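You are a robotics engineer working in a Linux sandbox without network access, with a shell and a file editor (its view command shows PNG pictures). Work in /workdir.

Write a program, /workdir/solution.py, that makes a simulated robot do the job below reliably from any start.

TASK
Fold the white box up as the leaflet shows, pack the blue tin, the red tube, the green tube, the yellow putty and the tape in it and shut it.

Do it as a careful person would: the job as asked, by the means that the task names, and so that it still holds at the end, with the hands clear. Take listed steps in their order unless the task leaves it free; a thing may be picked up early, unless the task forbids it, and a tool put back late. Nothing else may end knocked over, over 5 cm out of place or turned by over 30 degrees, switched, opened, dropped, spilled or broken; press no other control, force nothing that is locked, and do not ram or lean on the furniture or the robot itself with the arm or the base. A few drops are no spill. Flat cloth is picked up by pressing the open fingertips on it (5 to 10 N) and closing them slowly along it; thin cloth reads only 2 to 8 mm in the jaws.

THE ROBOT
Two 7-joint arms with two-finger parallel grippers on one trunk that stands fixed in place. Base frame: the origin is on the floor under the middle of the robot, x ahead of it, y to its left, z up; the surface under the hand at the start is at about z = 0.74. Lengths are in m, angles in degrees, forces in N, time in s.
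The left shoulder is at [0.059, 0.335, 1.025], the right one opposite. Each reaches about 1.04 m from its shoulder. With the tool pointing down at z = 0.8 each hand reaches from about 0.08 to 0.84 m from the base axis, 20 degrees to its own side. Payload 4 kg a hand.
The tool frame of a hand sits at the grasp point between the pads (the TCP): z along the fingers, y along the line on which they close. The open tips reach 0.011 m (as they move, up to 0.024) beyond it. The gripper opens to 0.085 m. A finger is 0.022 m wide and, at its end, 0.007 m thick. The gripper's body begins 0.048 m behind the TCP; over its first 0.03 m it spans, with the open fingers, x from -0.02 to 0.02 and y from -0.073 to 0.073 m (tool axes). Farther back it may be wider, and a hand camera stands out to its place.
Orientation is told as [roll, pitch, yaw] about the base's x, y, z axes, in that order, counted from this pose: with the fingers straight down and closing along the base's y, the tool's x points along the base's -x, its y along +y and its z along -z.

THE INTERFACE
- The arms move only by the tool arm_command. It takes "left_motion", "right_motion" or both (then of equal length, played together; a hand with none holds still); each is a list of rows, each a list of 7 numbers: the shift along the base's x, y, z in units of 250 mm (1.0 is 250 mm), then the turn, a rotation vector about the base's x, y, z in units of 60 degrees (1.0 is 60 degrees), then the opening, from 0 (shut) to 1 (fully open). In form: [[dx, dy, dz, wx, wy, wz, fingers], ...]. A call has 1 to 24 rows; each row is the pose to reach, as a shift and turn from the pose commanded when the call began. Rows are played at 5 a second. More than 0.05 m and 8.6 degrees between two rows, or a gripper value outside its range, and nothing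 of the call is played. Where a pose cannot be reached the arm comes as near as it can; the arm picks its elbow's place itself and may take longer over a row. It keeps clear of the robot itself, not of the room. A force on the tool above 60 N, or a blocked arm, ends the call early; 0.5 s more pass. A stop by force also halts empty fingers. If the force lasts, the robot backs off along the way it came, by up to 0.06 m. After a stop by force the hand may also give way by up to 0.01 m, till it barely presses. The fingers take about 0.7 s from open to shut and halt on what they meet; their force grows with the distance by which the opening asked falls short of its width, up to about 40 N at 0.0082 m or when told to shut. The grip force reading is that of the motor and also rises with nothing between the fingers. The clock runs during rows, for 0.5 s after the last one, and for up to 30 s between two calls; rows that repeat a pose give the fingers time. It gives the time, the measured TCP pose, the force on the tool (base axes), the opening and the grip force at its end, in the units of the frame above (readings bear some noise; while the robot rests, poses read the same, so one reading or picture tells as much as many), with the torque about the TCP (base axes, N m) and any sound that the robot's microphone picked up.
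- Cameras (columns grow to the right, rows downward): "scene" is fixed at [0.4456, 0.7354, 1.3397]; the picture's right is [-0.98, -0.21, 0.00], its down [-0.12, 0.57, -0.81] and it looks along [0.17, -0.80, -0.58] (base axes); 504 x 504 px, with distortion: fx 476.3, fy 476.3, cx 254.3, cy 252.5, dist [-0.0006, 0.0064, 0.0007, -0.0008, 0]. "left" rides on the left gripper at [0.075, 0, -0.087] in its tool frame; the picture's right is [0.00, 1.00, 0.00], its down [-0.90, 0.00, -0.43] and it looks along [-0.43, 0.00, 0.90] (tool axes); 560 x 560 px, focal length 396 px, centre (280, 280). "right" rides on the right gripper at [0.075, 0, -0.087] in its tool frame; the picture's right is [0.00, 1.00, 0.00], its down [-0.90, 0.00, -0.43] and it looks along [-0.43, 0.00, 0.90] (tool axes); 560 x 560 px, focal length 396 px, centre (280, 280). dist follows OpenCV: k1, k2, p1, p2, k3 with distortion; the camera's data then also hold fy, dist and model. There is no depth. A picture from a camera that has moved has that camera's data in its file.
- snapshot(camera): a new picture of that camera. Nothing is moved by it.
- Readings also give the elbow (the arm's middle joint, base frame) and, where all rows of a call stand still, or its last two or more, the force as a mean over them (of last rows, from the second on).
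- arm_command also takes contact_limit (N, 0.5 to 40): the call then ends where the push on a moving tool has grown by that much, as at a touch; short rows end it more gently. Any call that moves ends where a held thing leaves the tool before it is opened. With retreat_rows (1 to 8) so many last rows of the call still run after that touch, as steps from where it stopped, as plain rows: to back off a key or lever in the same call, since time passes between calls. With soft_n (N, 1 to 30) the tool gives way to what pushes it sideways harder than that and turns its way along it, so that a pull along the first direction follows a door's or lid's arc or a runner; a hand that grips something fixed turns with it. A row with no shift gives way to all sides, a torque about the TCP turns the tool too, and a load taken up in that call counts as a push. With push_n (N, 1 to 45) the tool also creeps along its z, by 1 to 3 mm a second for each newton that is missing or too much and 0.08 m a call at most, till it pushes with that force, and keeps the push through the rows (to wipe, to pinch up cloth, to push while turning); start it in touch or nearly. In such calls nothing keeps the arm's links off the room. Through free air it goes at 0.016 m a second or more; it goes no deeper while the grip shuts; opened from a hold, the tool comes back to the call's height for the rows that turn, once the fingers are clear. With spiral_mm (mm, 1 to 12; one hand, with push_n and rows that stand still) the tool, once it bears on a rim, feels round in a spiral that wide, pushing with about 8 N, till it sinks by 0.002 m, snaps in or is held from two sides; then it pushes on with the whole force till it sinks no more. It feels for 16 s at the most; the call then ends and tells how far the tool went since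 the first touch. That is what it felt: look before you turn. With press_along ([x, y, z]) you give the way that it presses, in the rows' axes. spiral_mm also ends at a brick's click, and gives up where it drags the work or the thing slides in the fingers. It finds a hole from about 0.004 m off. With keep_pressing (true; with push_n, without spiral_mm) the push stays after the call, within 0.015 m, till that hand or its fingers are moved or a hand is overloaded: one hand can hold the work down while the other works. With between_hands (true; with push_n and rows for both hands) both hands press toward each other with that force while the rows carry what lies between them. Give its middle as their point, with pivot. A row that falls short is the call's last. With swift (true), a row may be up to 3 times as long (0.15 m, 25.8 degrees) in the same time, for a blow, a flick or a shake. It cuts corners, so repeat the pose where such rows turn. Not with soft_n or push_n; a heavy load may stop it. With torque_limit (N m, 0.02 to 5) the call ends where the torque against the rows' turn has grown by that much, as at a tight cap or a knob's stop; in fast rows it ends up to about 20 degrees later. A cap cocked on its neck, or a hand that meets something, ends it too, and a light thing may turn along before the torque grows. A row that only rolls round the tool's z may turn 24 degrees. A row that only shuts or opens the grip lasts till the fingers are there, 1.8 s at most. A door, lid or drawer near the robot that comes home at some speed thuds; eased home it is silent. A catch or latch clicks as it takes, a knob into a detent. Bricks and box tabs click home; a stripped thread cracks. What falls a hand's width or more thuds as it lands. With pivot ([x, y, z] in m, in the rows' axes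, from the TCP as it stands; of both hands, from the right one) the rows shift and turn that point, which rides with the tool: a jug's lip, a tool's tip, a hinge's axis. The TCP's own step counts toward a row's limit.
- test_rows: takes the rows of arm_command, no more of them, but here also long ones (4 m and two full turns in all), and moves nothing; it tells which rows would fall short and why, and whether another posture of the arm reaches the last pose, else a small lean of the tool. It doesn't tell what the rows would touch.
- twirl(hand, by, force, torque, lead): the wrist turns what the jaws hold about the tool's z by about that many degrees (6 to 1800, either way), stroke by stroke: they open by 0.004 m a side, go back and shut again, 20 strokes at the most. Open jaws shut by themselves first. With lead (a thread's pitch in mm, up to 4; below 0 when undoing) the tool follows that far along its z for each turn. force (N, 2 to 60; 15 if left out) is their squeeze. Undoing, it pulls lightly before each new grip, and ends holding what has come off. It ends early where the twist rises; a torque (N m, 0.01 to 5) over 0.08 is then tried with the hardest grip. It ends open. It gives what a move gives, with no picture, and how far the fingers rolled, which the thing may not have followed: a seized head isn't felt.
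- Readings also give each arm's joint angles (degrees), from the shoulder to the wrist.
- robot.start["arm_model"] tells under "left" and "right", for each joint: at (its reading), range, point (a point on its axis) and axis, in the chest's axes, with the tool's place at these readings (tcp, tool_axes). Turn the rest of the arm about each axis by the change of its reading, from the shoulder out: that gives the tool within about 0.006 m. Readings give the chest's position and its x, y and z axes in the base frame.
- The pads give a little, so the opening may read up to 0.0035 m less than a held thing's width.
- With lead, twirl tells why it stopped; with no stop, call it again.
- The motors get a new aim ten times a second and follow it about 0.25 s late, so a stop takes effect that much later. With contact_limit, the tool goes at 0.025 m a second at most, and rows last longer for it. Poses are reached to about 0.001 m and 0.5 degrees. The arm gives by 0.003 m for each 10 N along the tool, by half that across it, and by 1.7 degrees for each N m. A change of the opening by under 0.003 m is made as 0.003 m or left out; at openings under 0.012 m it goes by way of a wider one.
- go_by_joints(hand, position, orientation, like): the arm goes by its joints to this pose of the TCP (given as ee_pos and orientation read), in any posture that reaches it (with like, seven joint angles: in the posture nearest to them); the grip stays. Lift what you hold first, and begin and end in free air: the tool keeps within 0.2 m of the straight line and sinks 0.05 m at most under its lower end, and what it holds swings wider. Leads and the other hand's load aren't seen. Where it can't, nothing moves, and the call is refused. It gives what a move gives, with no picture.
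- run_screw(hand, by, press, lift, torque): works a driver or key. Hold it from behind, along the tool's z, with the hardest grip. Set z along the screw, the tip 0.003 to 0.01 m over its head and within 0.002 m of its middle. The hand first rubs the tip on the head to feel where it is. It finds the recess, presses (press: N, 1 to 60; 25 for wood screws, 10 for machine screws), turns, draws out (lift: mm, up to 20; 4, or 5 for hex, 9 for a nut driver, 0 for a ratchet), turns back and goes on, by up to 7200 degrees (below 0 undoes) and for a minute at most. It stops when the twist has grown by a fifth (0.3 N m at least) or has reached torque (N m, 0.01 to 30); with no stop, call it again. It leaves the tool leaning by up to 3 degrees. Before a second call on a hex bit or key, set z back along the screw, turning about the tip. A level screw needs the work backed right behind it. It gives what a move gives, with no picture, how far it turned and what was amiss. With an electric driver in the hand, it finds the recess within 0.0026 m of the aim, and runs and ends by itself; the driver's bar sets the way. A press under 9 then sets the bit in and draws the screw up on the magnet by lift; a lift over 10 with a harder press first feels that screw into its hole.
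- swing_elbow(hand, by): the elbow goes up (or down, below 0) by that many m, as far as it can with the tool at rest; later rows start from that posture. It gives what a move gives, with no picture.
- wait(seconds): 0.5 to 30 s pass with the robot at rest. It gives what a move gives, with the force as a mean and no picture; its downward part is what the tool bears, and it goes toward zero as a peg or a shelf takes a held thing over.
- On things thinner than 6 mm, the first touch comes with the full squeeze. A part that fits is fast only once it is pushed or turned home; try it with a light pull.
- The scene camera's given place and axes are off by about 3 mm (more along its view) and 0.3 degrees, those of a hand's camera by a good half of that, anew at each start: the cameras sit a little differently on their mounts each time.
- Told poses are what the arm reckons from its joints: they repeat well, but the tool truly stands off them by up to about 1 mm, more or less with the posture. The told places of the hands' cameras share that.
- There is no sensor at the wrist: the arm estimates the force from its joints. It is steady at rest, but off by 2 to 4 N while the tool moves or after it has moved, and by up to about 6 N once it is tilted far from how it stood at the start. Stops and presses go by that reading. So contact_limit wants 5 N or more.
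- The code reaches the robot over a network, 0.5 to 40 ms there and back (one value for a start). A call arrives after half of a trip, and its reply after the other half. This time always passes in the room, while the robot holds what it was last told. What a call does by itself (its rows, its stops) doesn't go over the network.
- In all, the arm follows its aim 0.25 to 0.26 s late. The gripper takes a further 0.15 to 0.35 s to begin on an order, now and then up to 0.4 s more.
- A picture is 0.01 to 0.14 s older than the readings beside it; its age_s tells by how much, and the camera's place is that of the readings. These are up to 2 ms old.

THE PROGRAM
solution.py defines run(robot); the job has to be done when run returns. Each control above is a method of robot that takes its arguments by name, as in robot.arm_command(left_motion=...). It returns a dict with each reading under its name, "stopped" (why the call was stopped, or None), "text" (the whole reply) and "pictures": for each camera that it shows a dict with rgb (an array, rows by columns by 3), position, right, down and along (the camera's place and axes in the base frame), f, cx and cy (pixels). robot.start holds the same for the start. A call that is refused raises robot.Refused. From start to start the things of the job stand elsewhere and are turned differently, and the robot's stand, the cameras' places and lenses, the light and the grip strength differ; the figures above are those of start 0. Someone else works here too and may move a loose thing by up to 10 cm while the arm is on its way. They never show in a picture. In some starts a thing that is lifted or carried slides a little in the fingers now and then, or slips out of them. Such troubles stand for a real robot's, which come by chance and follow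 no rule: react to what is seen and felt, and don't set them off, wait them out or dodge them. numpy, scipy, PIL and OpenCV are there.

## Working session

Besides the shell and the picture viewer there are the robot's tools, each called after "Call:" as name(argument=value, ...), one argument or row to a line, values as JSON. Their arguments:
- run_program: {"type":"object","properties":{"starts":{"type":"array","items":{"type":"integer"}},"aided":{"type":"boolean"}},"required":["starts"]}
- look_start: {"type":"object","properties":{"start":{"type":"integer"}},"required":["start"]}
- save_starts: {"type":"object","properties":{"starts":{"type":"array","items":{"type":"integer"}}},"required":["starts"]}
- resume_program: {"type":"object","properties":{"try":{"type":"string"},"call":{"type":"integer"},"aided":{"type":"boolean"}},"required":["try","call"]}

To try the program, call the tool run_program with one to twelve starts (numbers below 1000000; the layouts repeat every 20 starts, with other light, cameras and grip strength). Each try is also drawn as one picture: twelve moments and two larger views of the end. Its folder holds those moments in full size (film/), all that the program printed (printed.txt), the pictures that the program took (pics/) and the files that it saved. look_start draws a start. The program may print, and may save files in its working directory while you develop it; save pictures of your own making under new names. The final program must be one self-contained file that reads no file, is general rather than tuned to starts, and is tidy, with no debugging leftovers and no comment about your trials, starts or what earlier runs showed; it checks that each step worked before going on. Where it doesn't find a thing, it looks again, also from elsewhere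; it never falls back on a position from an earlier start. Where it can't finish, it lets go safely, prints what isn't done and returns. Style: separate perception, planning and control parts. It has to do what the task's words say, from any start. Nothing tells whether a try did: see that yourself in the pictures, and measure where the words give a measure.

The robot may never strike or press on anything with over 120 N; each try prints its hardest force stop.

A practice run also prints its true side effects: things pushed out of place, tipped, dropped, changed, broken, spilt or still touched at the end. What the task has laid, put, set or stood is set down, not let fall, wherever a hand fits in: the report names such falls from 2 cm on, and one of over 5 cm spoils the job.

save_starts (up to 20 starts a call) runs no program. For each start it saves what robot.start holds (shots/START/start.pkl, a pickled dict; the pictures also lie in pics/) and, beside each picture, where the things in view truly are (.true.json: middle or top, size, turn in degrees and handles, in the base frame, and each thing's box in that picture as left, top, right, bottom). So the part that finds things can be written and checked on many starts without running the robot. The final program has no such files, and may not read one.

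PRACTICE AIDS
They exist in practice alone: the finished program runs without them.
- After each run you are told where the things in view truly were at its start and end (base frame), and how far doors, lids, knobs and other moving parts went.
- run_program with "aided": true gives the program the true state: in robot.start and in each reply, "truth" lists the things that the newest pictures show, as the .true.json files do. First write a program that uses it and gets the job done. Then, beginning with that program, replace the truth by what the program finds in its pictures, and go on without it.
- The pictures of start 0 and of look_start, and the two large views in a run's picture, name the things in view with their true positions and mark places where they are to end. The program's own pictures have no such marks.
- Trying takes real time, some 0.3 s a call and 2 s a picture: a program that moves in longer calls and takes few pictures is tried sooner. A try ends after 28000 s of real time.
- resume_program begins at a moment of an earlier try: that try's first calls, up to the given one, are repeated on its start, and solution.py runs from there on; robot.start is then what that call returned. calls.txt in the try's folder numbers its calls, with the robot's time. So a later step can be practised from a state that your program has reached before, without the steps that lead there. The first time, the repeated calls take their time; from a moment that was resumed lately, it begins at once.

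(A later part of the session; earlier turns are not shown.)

```bash
cd /workdir && cat dev/harness.py dev/e1.py dev/e3.py dev/pt.py dev/sum2.py; diff snap/src_062/50_job.py src/50_job.py | tail -60
```

```text
# ---------------- dev harness
import time as _time
from scipy.spatial import cKDTree
from scipy.optimize import least_squares as _lsq
np.set_printoptions(precision=1, suppress=True, linewidth=200)
_log = open('log.txt', 'w')
def print(*a, **k):
    _log.write(' '.join(str(x) for x in a) + '\n'); _log.flush()
TRUTH = {}
def _boxpts(x0, x1, y0, y1, s0, s1, d=8):
    g = np.array(np.meshgrid(*[np.linspace(a, b, int(np.ceil((b - a) / d)) + 1) for a, b in ((x0, x1), (y0, y1), (s0, s1))])).reshape(3, -1).T
    on = np.isin(g[:, 0], (x0, x1)) | np.isin(g[:, 1], (y0, y1)) | np.isin(g[:, 2], (s0, s1))
    return g[on]
def _cyl(r, s0, s1): return np.array([(r * np.cos(a), r * np.sin(a), s) for a in np.linspace(0, 6.28, 32) for s in np.arange(s0, s1, 10.)])
_BODY = np.vstack([_cyl(40, 72, 160), _cyl(46, 160, 385), _boxpts(40, 97, -25, 25, 98, 128), _boxpts(-65, 0, -30, 30, 110, 160), _boxpts(0, 85, -45, 45, 166, 215)])
def full_hand(p):
    w = p.opening; sb = tip_setback(w); pts = [_BODY]
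    for s, y, x in [(6 + sb, 11.5 + w / 2, 11), (20 + sb, 11.5 + w / 2, 11), (36 + sb, 14 + w / 2, 11), (50 + sb / 2, 33 + w * .45, 14), (62, 41 + w * .37, 20), (75, 49 + w * .28, 20), (88, 56 + w * .2, 20), (100, 63 + w * .1, 20), (112, 60, 20)]:
        pts.append(np.array([(a * x, b * y, s) for a in (-1, 0, 1) for b in (-1, 1, -.8, .8)]))
    P = np.vstack(pts) * [1, 1, -1]
    return P @ p.axes.T + p.tip
def hand_gap(a, b): return cKDTree(full_hand(a)).query(full_hand(b))[0].min()
_play0 = Arms._play
def dense_fingers(p):
    f = finger_points(p); a = f.reshape(-1, 2, 2, 3)
    return np.vstack([(a[:, 0] * t + a[:, 1] * (1 - t)).reshape(-1, 3) for t in np.linspace(0, 1, 7)]) + p.tip
def descent_check(self, rows):
    if 'white box' not in TRUTH or STEP[0] in ('pack', ''): return
    for h in rows[0]:
        a = self.aim[h]; n = 0
        while n < len(rows) and np.hypot(*(rows[n][h].tip - a.tip)[:2]) < 0.5 and rows[n][h].z <= (rows[n - 1][h].z if n else a.z) + 1e-6: n += 1
        if not n or a.z < 70 or a.z - rows[n - 1][h].z < 25: continue
        e = rows[n - 1][h]; b = true_box(self); F = np.vstack([dense_fingers(e.raised(z)) for z in np.arange(e.z, a.z, 8)]); T = cKDTree(F); best = (99, '')
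        for name in PANELS:
            P = panel_points(b, [name], 3.0) if b.outline(name)[:, 2].max() > F[:, 2].min() + 0.5 else np.zeros((0, 3))
            P = P[P[:, 2] > F[:, 2].min() + 0.5]
            if len(P): best = min(best, (T.query(P)[0].min(), name + ('~' if name in b.stale else '')))
        if best[0] < 6.5: print('   ~~ descent %s %s %.1f from %s' % (h[0], b.local(e.tip).round(), *best))
def _play(self, rows, **options):
    if OPT.get('descents', 1): descent_check(self, rows)
    gaps = [hand_gap(*[r.get(h, self.aim[h]) for h in HANDS]) for r in rows]
    if min(gaps) < 11: print('   ~~ hand gap %.0f at row %d/%d' % (min(gaps), np.argmin(gaps), len(rows)), {h: np.array(p) for h, p in rows[int(np.argmin(gaps))].items()})
    try: return _play0(self, rows, **options)
    finally:
        extra = [l for l in self.reply['text'].split('\n') if not l.startswith(('clock', 'left_', 'right_', 'chest', 'left joints allow', 'right joints allow', 'truth')) and not re.fullmatch(r'stops so far: \d+, the hardest at \d+ N', l) and 'changed by as much' not in l]
        if extra: print('   !!', ' / '.join(extra)[:400])
Arms._play = _play
CALLS = [0]; JLOG = []
import pickle as _pickle
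def note(r):
    for t in r.get('truth', []) or []: TRUTH[t['name']] = dict(t, stamp=CALLS[0])
def _tname(n, flip):
    a, b = ('right', 'left') if flip > 0 else ('left', 'right')
    n = n.replace('near', a).replace('far', b).replace(' wing', ' lid wing')
    return 'white box ' + {'flap': 'lid flap'}.get(n, n)
def true_box(arms):
    f = arms.flip; t = TRUTH['white box']
    folds = {n: TRUTH[_tname(n, f[1])]['now'] for n in PANELS if _tname(n, f[1]) in TRUTH}
    c = np.array(t['centre']) * f * 1000
    yaw = t['yaw'] if f[1] > 0 else 180 - t['yaw']
    b = Box(c[0], c[1], yaw % 360, folds)
    stale = {n for n in folds if TRUTH[_tname(n, f[1])].get('stamp', 0) < CALLS[0] - 5}
    if t['tilt'] < 1:
        def res(q):
            bb = Box(*q, folds); out = [q[0] - c[0], q[1] - c[1], 0.3 * wrapped(q[2] - yaw)]
            for n in folds:
                tt = TRUTH[_tname(n, f[1])]; P = PANELS[n]
                if n in stale or (P.parent != 'base' and P.parent in stale): continue
                d = np.array(tt['pivot']) * f * 1000 - UP * TABLE_Z - bb.point(*P.hinge, P.parent)
                if 'ear' in n or 'wing' in n:
                    ax = np.array(tt['axis']) * f; d = d - ax * (d @ ax)
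                out += list(d[:2])
            return out
        b = Box(*_lsq(res, [b.x, b.y, b.yaw], loss='soft_l1').x, folds)
    b.tilt = t['tilt']; b.stale = stale
    return b
def snap(arms, cam):
    arms.robot.snapshot(camera=cam if cam == 'scene' else arms.real(cam))
def _abbr(n): return {'front wall': 'FRONT', 'back wall': 'BACK', 'wall top': 'TOP', 'inner wall': 'INNER'}.get(n) or (''.join(w[0] for w in n.split()).upper() if ' ' in n else n.upper())
def show(arms, tag=''):
    b = true_box(arms)
    print('%-14s' % tag, ' '.join('%s%s F%s' % (h[0].upper(), b.local(arms.measured(h).tip).round(), (turn(UP, -b.yaw) @ arms.force(h)).round()) for h in HANDS).replace('. ', ' ').replace('.]', ']').replace('  ', ' ').replace('  ', ' '),
          ' '.join('%s=%.0f' % (_abbr(n), a) for n, a in b.folds.items() if abs(a) > 0.9), 'box %.1f %.1f %.1f/%g' % (b.x, b.y, b.yaw, b.tilt), 't=%.0f' % arms.reply['clock'])
    return b
def panel_points(box, names=None, d=5.0):
    out = []
    for n in names or PANELS:
        o = np.array(PANELS[n].outline, np.float32); lo, hi = o.min(0), o.max(0)
        g = [(x, y) for x in np.linspace(lo[0], hi[0], int((hi[0] - lo[0]) / d) + 2) for y in np.linspace(lo[1], hi[1], int((hi[1] - lo[1]) / d) + 2) if cv2.pointPolygonTest(o, (float(x), float(y)), True) > -0.1]
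        R, s = box.frame(n); out.append(np.array(g) @ R[:, :2].T + s)
    return np.vstack(out)
def body_gap(pose, box, names=None):
    P = full_hand(pose); P = P[(pose.tip - P) @ pose.axes[:, 2] > 42]
    return cKDTree(panel_points(box, names)).query(P)[0].min()

class Spy:
    """counts calls, notes truth"""
    def __init__(s, robot): s._r = robot; s.start = robot.start; s.Refused = robot.Refused; note(robot.start); s.npic = 0
    def __getattr__(s, n):
        f = getattr(s._r, n)
        def g(**k):
            if CALLS[0] > OPT.get('cap', 2500): raise Stop
            r = f(**k); CALLS[0] += 1; note(r)
            if n == 'snapshot': s.npic += 1
            elif 'left_joint angles' in r:
                JLOG.append((CALLS[0], n, STEP[0], r['clock'], r['left_joint angles'], r['right_joint angles'], r['left_ee_pos'], r['right_ee_pos'], r['left_orientation'], r['right_orientation']))
                if len(JLOG) % 10 == 0: _pickle.dump(JLOG, open('jlog.pkl', 'wb'))
            return r
        return g
LOOKS = []; STATES = {}; STEP = ['']; OPT = dict(fix=False, stop=None, verbose=False)
def true_thing(arms, n):
    t = TRUTH[n]; c = np.array(t['centre']) * arms.flip * 1000
    return Thing(n, c[0], c[1], t.get('yaw', 0) * arms.flip[1], c[2] - TABLE_Z)
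_view0 = Eyes.view
def _view(self, hand):
    v = _view0(self, hand); v.call = self.arms.robot.npic - 1; return v
Eyes.view = _view
def record(job, kind, views, **k):
    LOOKS.append(dict(kind=kind, step=STEP[0], calls=[v.call for v in views], cameras=[v.camera for v in views], flip=job.arms.flip, table=dict(job.eyes.table), mounts=dict(job.eyes.mounts), truth=copy.deepcopy(TRUTH), **k))
    _pickle.dump(LOOKS, open('looks.pkl', 'wb'))
def bx(b): return (b.x, b.y, b.yaw, dict(b.folds))
def fmt_folds(b, t, want=()): return ' '.join('%s%s%.0f%s' % (_abbr(n), '~' if n in t.stale else '=', a, '(%.0f)' % b.folds[n] if abs(b.folds[n] - a) > 5 else '') for n, a in t.folds.items() if n in want or abs(b.folds[n] - a) > 8)
_look0 = Bench.look
def _look(self, *a, **k):
    before = self.box; err = None; v0 = self.views_of_box; n = [0]
    def vb(*x, **k): self.views = v0(*x, **k); n[0] += 1; return self.views
    self.views_of_box = vb; self.views = None
    try: out = _look0(self, *a, **k)
    except Trouble as e: err = e
    finally: del self.views_of_box
    if n[0] != 1: print('  LOOKED', n[0], 'times')
    if not n[0]: raise err
    want = a[0] if a and a[0] else {}
    short = {_abbr(m): round(self.box.folds[m]) for m in want if abs(self.box.folds[m] - want[m]) > 0.1}
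    if short: print('  SHORT', short)
    if not TRUTH:
        if err: raise err
        print('  look', np.array(bx(self.box)[:3]), 't=%.0f' % self.arms.reply['clock']); record(self, 'box', self.views, want=want, before=bx(before), found=bx(self.box)); return out
    t = true_box(self.arms); b = self.box; d = np.array([b.x - t.x, b.y - t.y, wrapped(b.yaw - t.yaw)])
    record(self, 'box', self.views, want=want, before=bx(before), found=bx(b), true=bx(t))
    bad = err or np.abs(d).max() > 3
    print('  look%s true %.0f %.0f %.1f/%g err' % (' BAD %s' % err if bad else '', t.x - self.edge, t.y, t.yaw, t.tilt), d, fmt_folds(b, t, want), 't=%.0f' % self.arms.reply['clock'])
    if bad and OPT['fix']: self.box = Box(t.x, t.y, t.yaw, b.folds)
    elif err: raise err
    return None if err else out
Bench.look = _look
def thing_err(job, th):
    if not th: return 'None'
    if th.name not in TRUTH: return '%.0f %.0f %.0f' % th[1:4]
    t = true_thing(job.arms, th.name)
    return '%.0f %.0f %.0f z%.0f err %.1f %.1f %.0f' % (t.x, t.y, t.yaw, t.z, th.x - t.x, th.y - t.y, 0 if th.name == 'tape' else wrapped(th.yaw - t.yaw, 360 if 'tube' in th.name else 180))
def where(job, name):
    t = TRUTH[name]; th = true_thing(job.arms, name); p = job.box.local([th.x, th.y, th.z])
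    return '%s u%.0f v%.0f z%.0f y%.0f t%s%s' % (name.split()[0], *p, wrapped(th.yaw - job.box.yaw + 180), t.get('tilt'), ' STALE' if t['stamp'] < CALLS[0] - 3 else '')
_close0 = Carrying.look_closely
def _close(self, hand, pose, name):
    n = self.arms.robot.npic; _close0(self, hand, pose, name)
    if self.arms.robot.npic == n + 1: print('    close', hand, name, thing_err(self, self.things[name]))
Carrying.look_closely = _close
_round0 = Bench.views_round
def _round(self, x, y):
    views = _round0(self, x, y); record(self, 'round', views, name=NAME[0], box=bx(self.box)); return views
Bench.views_round = _round; NAME = [None]
_exam0 = Bench.examine
def _exam(self, name):
    n = self.arms.robot.npic; NAME[0] = name
    try: _exam0(self, name)
    finally: NAME[0] = None
    th = self.things[name]; tilt = np.degrees(np.arccos(min(abs(th.axes[2, 2]), 1)))
    if name in TRUTH: print('    EXAM', where(self, name), '| err', (th.placed(UP * th.kind.height / 2) - true_thing(self.arms, name)[1:3].__add__((true_thing(self.arms, name).z,))).round(), 't%.0f' % tilt, 'p%d' % (self.arms.robot.npic - n))
    else: print('    EXAM', name, np.array(th[1:]), 'p%d' % (self.arms.robot.npic - n))
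Bench.examine = _exam
_rake0 = Carrying.rake
def _rake(self, name):
    p = plan_rake(self.things[name], self.relief_round(name))
    if p: print('    RAKE', p[0][0].upper(), self.box.local(p[1].tip).round(), '>', self.box.local(p[2].tip)[:2].round(), 'call', CALLS[0])
    return _rake0(self, name)
Carrying.rake = _rake
_afresh0 = Bench.start_afresh
def _afresh(self, folds=None):
    import sys
    e = sys.exc_info()[1]
    if e and not getattr(e, 'told', 0) and str(e) != 'drop': print('  MISHAP', str(e)[:90], 'call', CALLS[0], self.box.local(self.arms.aim[self.arms.carrying].tip).round() if self.arms.carrying else '')
    _afresh0(self, folds)
Bench.start_afresh = _afresh
_survey0 = Bench.survey
def _survey(self):
    _survey0(self); b = self.box
    if TRUTH: t = true_box(self.arms); print('  survey flip', self.arms.flip[1], 'box', np.array(bx(t)[:3]), 'err', np.array([b.x - t.x, b.y - t.y, wrapped(b.yaw - t.yaw)]), 'edge %.1f' % self.edge)
    print('   ', ' | '.join(n[:1] + ' ' + thing_err(self, th) for n, th in self.things.items()))
Bench.survey = _survey
def save_state(job):
    STATES[CALLS[0]] = dict(flip=job.arms.flip, aim={h: tuple(p) for h, p in job.arms.aim.items()}, table=job.eyes.table, mounts=job.eyes.mounts, box=job.box and bx(job.box), edge=job.edge,
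                            ground=None if job.ground is None else np.packbits(job.ground), things={n: t and tuple(t) for n, t in job.things.items()}, truth=copy.deepcopy(TRUTH))
    _pickle.dump(STATES, open('states.pkl', 'wb'))
def restore(robot, st):
    job = Job(Spy(robot)); a = job.arms; a.flip = st['flip']; a.aim = {h: Pose(*p) for h, p in st['aim'].items()}
    job.eyes.table, job.eyes.mounts, job.box, job.edge = st['table'], st['mounts'], Box(*st['box']), st['edge']
    job.ground = np.unpackbits(st['ground']).reshape(MAP_SIZE[::-1].astype(int)); job.things = {n: Thing(*t) for n, t in st['things'].items()}
    for n, t in st['truth'].items(): TRUTH.setdefault(n, t)
    return job
class Stop(BaseException): pass
def _wrap(cls, n, state=True):
    f = getattr(cls, n)
    def g(self, *a, **k):
        if n == OPT['stop']: raise Stop
        if state: print('==', n, *[x for x in a if isinstance(x, str)], 'call', CALLS[0]); STEP[0] = n; save_state(self)
        try: return f(self, *a, **k)
        except Trouble as e:
            if not getattr(e, 'told', 0) and str(e) != 'drop': e.told = 1; print('  TROUBLE in', n, ':', str(e)[:300], 'call', CALLS[0], '' if n == 'pack' else {h: np.array(p) for h, p in self.arms.aim.items()}); snap(self.arms, 'scene')
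            raise
    setattr(cls, n, g)
for _n in 'loosen_wing loosen_far_side loosen_flap loosen_inner_wall fold_sides fold_ears roll_front tuck_front shift_tray fold_back fold_lid_flaps pack check_packing shut_lid'.split(): _wrap(Job, _n)
for _n in 'survey slide_to_edge clear_zone let_go'.split(): _wrap(Job, _n, False)
_pick0 = Carrying.pick
def _pick(self, c):
    print('    carry', c.thing.name, c.hand, 'turn', round(c.start.yaw - c.thing.yaw) % 360, 'lean', np.array(c.start[4:6]) if c.thing.flat else np.array([99, -c.end.lean_x]), 'gap', c.gap, 'to', np.array(c.goal[1:4]), 'call', CALLS[0], '' if c.goal.z else 'park'); _pick0(self, c); print('    width %.1f' % self.arms.width(c.hand))
Carrying.pick = _pick
_run0 = run
def run(robot):
    t0 = _time.time()
    try: _run0(Spy(robot))
    except Stop: pass
    _pickle.dump(JLOG, open('jlog.pkl', 'wb'))
    print('== end call', CALLS[0], 'real %.0f cpu %.0f' % (_time.time() - t0, _time.process_time()))
def verbose(job, names=None):
    """logs the truth after every move"""
    a = job.arms; m0 = a.move
    def move(*x, **k):
        m0(*x, **k); b = true_box(a)
        print('   ', ' '.join('%s%s F%s w%.0f' % (h[0].upper(), b.local(a.measured(h).tip).round(1), (turn(UP, -b.yaw) @ a.force(h)).round(), a.width(h)) for h in HANDS).replace('. ', ' ').replace('.]', ']').replace('  ', ' ').replace('  ', ' '),
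              ' '.join('%s=%.0f' % (_abbr(n), v) for n, v in b.folds.items() if (n in names if names else abs(v) > 0.9)), 'box %.1f %.1f %.1f/%g' % (b.x, b.y, b.yaw, b.tilt))
    a.move = move
def rest_of(job, first):
    st = job.stages(); k = next(i for i, s in enumerate(st) if first in s.title)
    try:
        for s in st[k:]: job.attempt(s)
    except Trouble as e: print('STOPPED', s.title, e)
    except Stop: pass
    print('== end call', CALLS[0])
FRONT = ['front wall', 'wall top', 'inner wall']
def joints(job, hand='right'):
    m0 = job.arms.move
    def mv(*a, **k):
        try: m0(*a, **k)
        finally:
            if hand in k: print('      j', np.array(job.arms._reading(hand, 'joint angles')).round(), job.arms._reading(hand, 'elbow') * 1000, job.arms.reply['clock'])
    job.arms.move = mv

import random as _random
DROPPED = set(); _set0 = Carrying.set_down
def _set_down(self, carry):
    name = carry.thing.name
    if STEP[0] != 'pack' or name in DROPPED or carry.goal.z == 0: return _set0(self, carry)
    DROPPED.add(name); arms, hand = self.arms, carry.grip.hand; width = arms.width(hand)
    path = [pose.opened(arms.aim[hand].opening) for pose in carry_path(carry, self.relief_round(name), self.box)][:-1]
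    path = [Pose(*p) for p in between(path, 12)]
    near = [k for k, p in enumerate(path) if np.abs(self.box.local(p.tip)[:2]).max() < OPT.get('near', 112)]
    k = _random.choice(near); arms.move(STEADY, **{hand: path[0]}); arms.carrying = None
    arms.move(25.0, **{hand: path[:k + 1]})
    arms.move(12.0, **{hand: [p.opened(width + 10) for p in [path[k]] + path[k:k + 3]]}); arms.wait(1); snap(arms, 'scene')
    print('  DROP', self.box.local(path[k].tip).round(), '->', where(self, name), 'call', CALLS[0]); raise Trouble('drop')
Carrying.set_down = _set_down
_attempt0 = Job.attempt
def _attempt(self, stage):
    try: _attempt0(self, stage)
    except Trouble as e:
        if not stage.title.startswith('pack'): raise
        print('  GAVE UP', where(self, stage.title[9:]), 'call', CALLS[0])
Job.attempt = _attempt
def run(robot):
    OPT['cap'] = 700
    job = restore(robot, STATE); rest_of(job, 'pack the blue')
def run(robot):
    job = restore(robot, STATE); box, arms = job.box, job.arms
    stop = against(box, 'front wall', 0, -105, box.pose(0, 0, 0, 270, (0, -35)))
    stations = [(12, 0, 122, 38), (50, 0, 120, 35), (90, 0, 105, 32), (90, 15, 90, 30), (90, 32, 70, 28), (90, 45, 58, 28), (90, 60, 55, 26)]
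    path = [behind_lid(box, *row) for row in between(stations, 5)]
    ready = {'left': stop.shifted(box.way(0, -20)), 'right': path[0].shifted(box.way(0, 60))}
    job.hover(OVER_LID, **ready)
    verbose(job, ['back wall', 'lid', 'flap', 'near back ear', 'far back ear', 'near wing', 'far wing'])
    arms.move(**ready)
    arms.move(STEADY, left=stop, right=[path[0].shifted(box.way(0, 30))])
    arms.move(STEADY, left=stop, right=[path[0].shifted(box.way(0, 15))])
    arms.move(STEADY, left=stop, right=path[0])
    try:
        for k in range(1, 24, 2):
            arms.move(STEADY, right=path[k:k + 2])
            if k in (5, 13, 19): snap(arms, 'right'); snap(arms, 'left')
    except Trouble as e: print(e)
"""perception test helpers"""
import sys, glob, json, pickle, time; sys.path.insert(0, '/workdir/tmp')
exec(''.join(open(f).read() for f in sorted(glob.glob('/workdir/src/[0-3]*.py'))))
from rect import loadpic
from truth import load
np.set_printoptions(precision=1, suppress=True, linewidth=200)
def overlay(view, pic, box, things=()):
    im = np.clip(pic['rgb'] * (150 / np.percentile(pic['rgb'], 70)), 0, 255).astype(np.uint8)[..., ::-1].copy()
    ch, ends, out, found = outline_matches(box, view, 3); px = rim_pixels(box, view)[0]
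    for p in px: cv2.circle(im, tuple(np.round(p * 16).astype(int)), 8, (255, 0, 0), -1, shift=4)
    for i, e, f in zip(ch, ends, found):
        good = f and np.linalg.norm(e - px[i]) < 2
        cv2.circle(im, tuple(np.round(px[i] * 16).astype(int)), 20, (0, 200, 0) if good else (0, 0, 255), -1, shift=4)
    for t in things:
        if t: cv2.polylines(im, [cv2.convexHull(np.round(view.pixels(t.placed(t.kind.shape))).astype(np.int32))], True, (255, 255, 0))
    return im
def run_pics(run):
    d = glob.glob('/workdir/runs/%s' % run)[0]
    return d, [f[:-4] for f in sorted(glob.glob(d + '/pics/*.png'), key=lambda f: int(f.split('/')[-1].split('_')[0])) if not f.split('/')[-1].startswith('000')]
def looks(run):
    d, files = run_pics(run)
    Ls = pickle.load(open(d + '/looks.pkl', 'rb'))
    if run.startswith('037'):
        num = {int(f.split('/')[-1].split('_')[0]): f for f in files if 'scene' not in f}; off = 320
        for L in Ls:
            while not all(i + off in num and num[i + off].endswith(c) for i, c in zip(L['calls'], L['cameras'])): off += 1
            L['files'] = [num[i + off] for i in L['calls']]
    off = next((o for o in range(4) if all(i + o < len(files) and files[i + o].endswith(c) for L in Ls for i, c in zip(L['calls'], L['cameras']))), 0)
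    for L in Ls:
        if 'files' not in L: L['files'] = [files[i + off] for i in L['calls']]
        L['run'] = d.split('/')[-1]
        yield L
EDGES=dict(enumerate([400,350,250,400,350,300,300,400,400,250,250,350,400,400,300,400,300,350,400,300]))
def edge_of(L): return EDGES[int(re.search(r'start(\d+)', L['run']).group(1)) % 20]
def views_of(L, mounts=True):
    pics = [loadpic(f) for f in L['files']]
    return [View(p, L['flip'], L['table'][c], c, edge_of(L)).remounted(L['mounts'][c] * mounts) for p, c in zip(pics, L['cameras'])], pics
"""compact log of the packing part"""
import sys, glob, re
runs = sorted(glob.glob('/workdir/runs/*')); ns = sys.argv[1:] or [runs[-1].split('/')[-1][:3]]
for d in runs:
    if not any(d.split('/')[-1].startswith(n) for n in ns): continue
    out = '#### ' + d.split('/')[-1]; on = False
    for l in open(d + '/log.txt'):
        l = re.sub(r' +', ' ', l.strip()).replace('. ', ' ').replace('.]', ']').replace('[ ', '[')
        if l.startswith('== pack') or l.startswith('== unpack'): on = True
        if not on:
            if re.match('TROUBLE|MISHAP|SHORT|!!|EXAM|RAKE', l) and 'heard' not in l and 'held thing' not in l: out += '\n ' + l[:150]
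            continue
        m = re.match(r'== (\S+) ?(.*?) ?call (\d+)', l)
        if m: out += '\n[%s %s]' % ((m.group(2) or m.group(1)).split()[0], m.group(3)); continue
        m = re.match(r'close (\w+) (\w+)( \w+)? (-?\d+ -?\d+ -?\d+)( z\d+ err (\S+) (\S+) (\S+))?', l)
        if m:
            e = max(abs(float(m.group(6))), abs(float(m.group(7))), abs(float(m.group(8))) / 2) if m.group(5) else 0
            out += ' c' + (m.group(5) if e > 2.5 else ''); continue
        m = re.match(r'carry (\w+)( \w+)? (left|right) turn (\d+) lean \[(.*?)\] gap (\d+) to \[(.*?)\] call (\d+)', l)
        if m:
            lean = [round(float(x)) for x in m.group(5).split()]
            out += ' %s%s' % (m.group(1)[0], m.group(3)[0].upper()) + (str(lean) if any(lean) else '') + ('g' + m.group(6) if m.group(6) != '12' else '') + ('PARK' if 'park' in l else ''); continue
        m = re.match(r'look( BAD \S+)? true (\S+) (\S+) (\S+) err \[(.*?)\] (.*?) ?t=\d+', l)
        if m:
            box = '(%s,%s,%s)' % (m.group(2), m.group(3), m.group(4).replace('/0', '')); e = max(abs(float(x)) for x in m.group(5).split())
            old = globals().get('last'); new = [float(x) for x in (m.group(2), m.group(3), m.group(4).split('/')[0])]; last = new
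            out += (' ' + box if not old or max(abs(a - b) for a, b in zip(old, new)) > 2.5 else ' .') + (' e[%s]' % m.group(5) if e > 2.5 else '') + (' ' + m.group(6) if m.group(6) else ''); continue
        if l.startswith('width') or l.startswith('look [') or l in ('!! heard: a thud', '!! heard: thud'): continue
        m = re.match(r'EXAM (.*?) \| err \[(.*?)\] t(\d+) p(\d+)', l)
        if m:
            e = max(abs(float(x)) for x in m.group(2).split())
            out += ' {%s%s ~%s%s}' % (m.group(1).split(' ', 1)[1], ' e[%s]' % m.group(2) if e > 2 else '', m.group(3), ' p' + m.group(4) if m.group(4) != '3' else ''); continue
        m = re.match(r'DROP (\[.*?\]) -> .* call (\d+)', l)
        if m: out += ' DROP@' + m.group(2); continue
        out += ' <' + l.replace(' (the readings are from after the stop)', '').replace('; the commanded pose is now the measured one', '')[:150] + '>'
    print(out); last = None
    p = open(d + '/printed.txt').read().strip()
    if p: print(p[-700:])
<         short = arms.feel(hand, carry.grip.pose(carry.goal).shifted(-UP * 0.5).opened(squeeze), 8)
---
>         short = arms.feel(hand, carry.end.shifted(-UP * 0.5).opened(squeeze), 8)
245c248
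<         hand = carry.grip.hand
---
>         hand = carry.hand
255c258
<         self.look_closely(hand, carry.grip.pose(carry.goal), name)
---
>         self.look_closely(hand, Pose(*carry.end[:4]), name)
259c262
<         """Draws a thing that the jaws cannot take toward free room, with the shut fingers bearing on it."""
---
>         """Draws a thing that the jaws cannot take into the open, with the shut fingers bearing on it.  False if it cannot."""
263c266
<             raise Trouble(f'the fingers cannot get at the {name}')
---
>             return False
272a276
>         return True
504c508,509
<         ready = {'left': stop.shifted(box.way(0, -20)), 'right': path[0].shifted(box.way(0, 60))}
---
>         low = path[0].raised(2.5 - finger_points(path[0])[:, 2].min())
>         ready = {'left': stop.shifted(box.way(0, -20)), 'right': low.shifted(box.way(0, 60))}
506,507c511,512
<         arms.move(**ready)
<         arms.move(STEADY, left=stop, right=path[0])
---
>         arms.move(left=ready['left'], right=ready['right'].raised(25))
>         arms.move(STEADY, left=stop, right=[ready['right'], low, path[0]])
527,528c532,533
<         """Puts a thing in its place.  One that has fallen into the box is taken up again and set down."""
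<         for _ in range(12):
---
>         """Puts a thing in its place.  One that has fallen into the box is taken up again and set down, if it can be."""
>         for _ in range(10):
531c536
<             if lies_in_box(self.things[name], self.box) and name not in self.not_set_down:
---
>             if clear_of_lid(self.things[name], self.box) and name not in self.not_set_down:
533,534c538,539
<             if not self.carry(name, self.packing_plan) and not self.carry(name, self.parking_plan):
<                 self.rake(name)
---
>             if not (self.carry(name, self.packing_plan) or self.carry(name, self.parking_plan) or self.rake(name)):
>                 break
540c545
<         for _ in range(4):
---
>         for fits in (clear_of_lid, clear_of_lid, lies_in_box, lies_in_box):
546c551
<             astray = [name for name, thing in self.things.items() if not lies_in_box(thing, self.box)]
---
>             astray = [name for name, thing in self.things.items() if not fits(thing, self.box)]
551c556
<         raise Trouble('the things do not stay clear of the lid')
---
>         raise Trouble('the things do not stay in the box')
```

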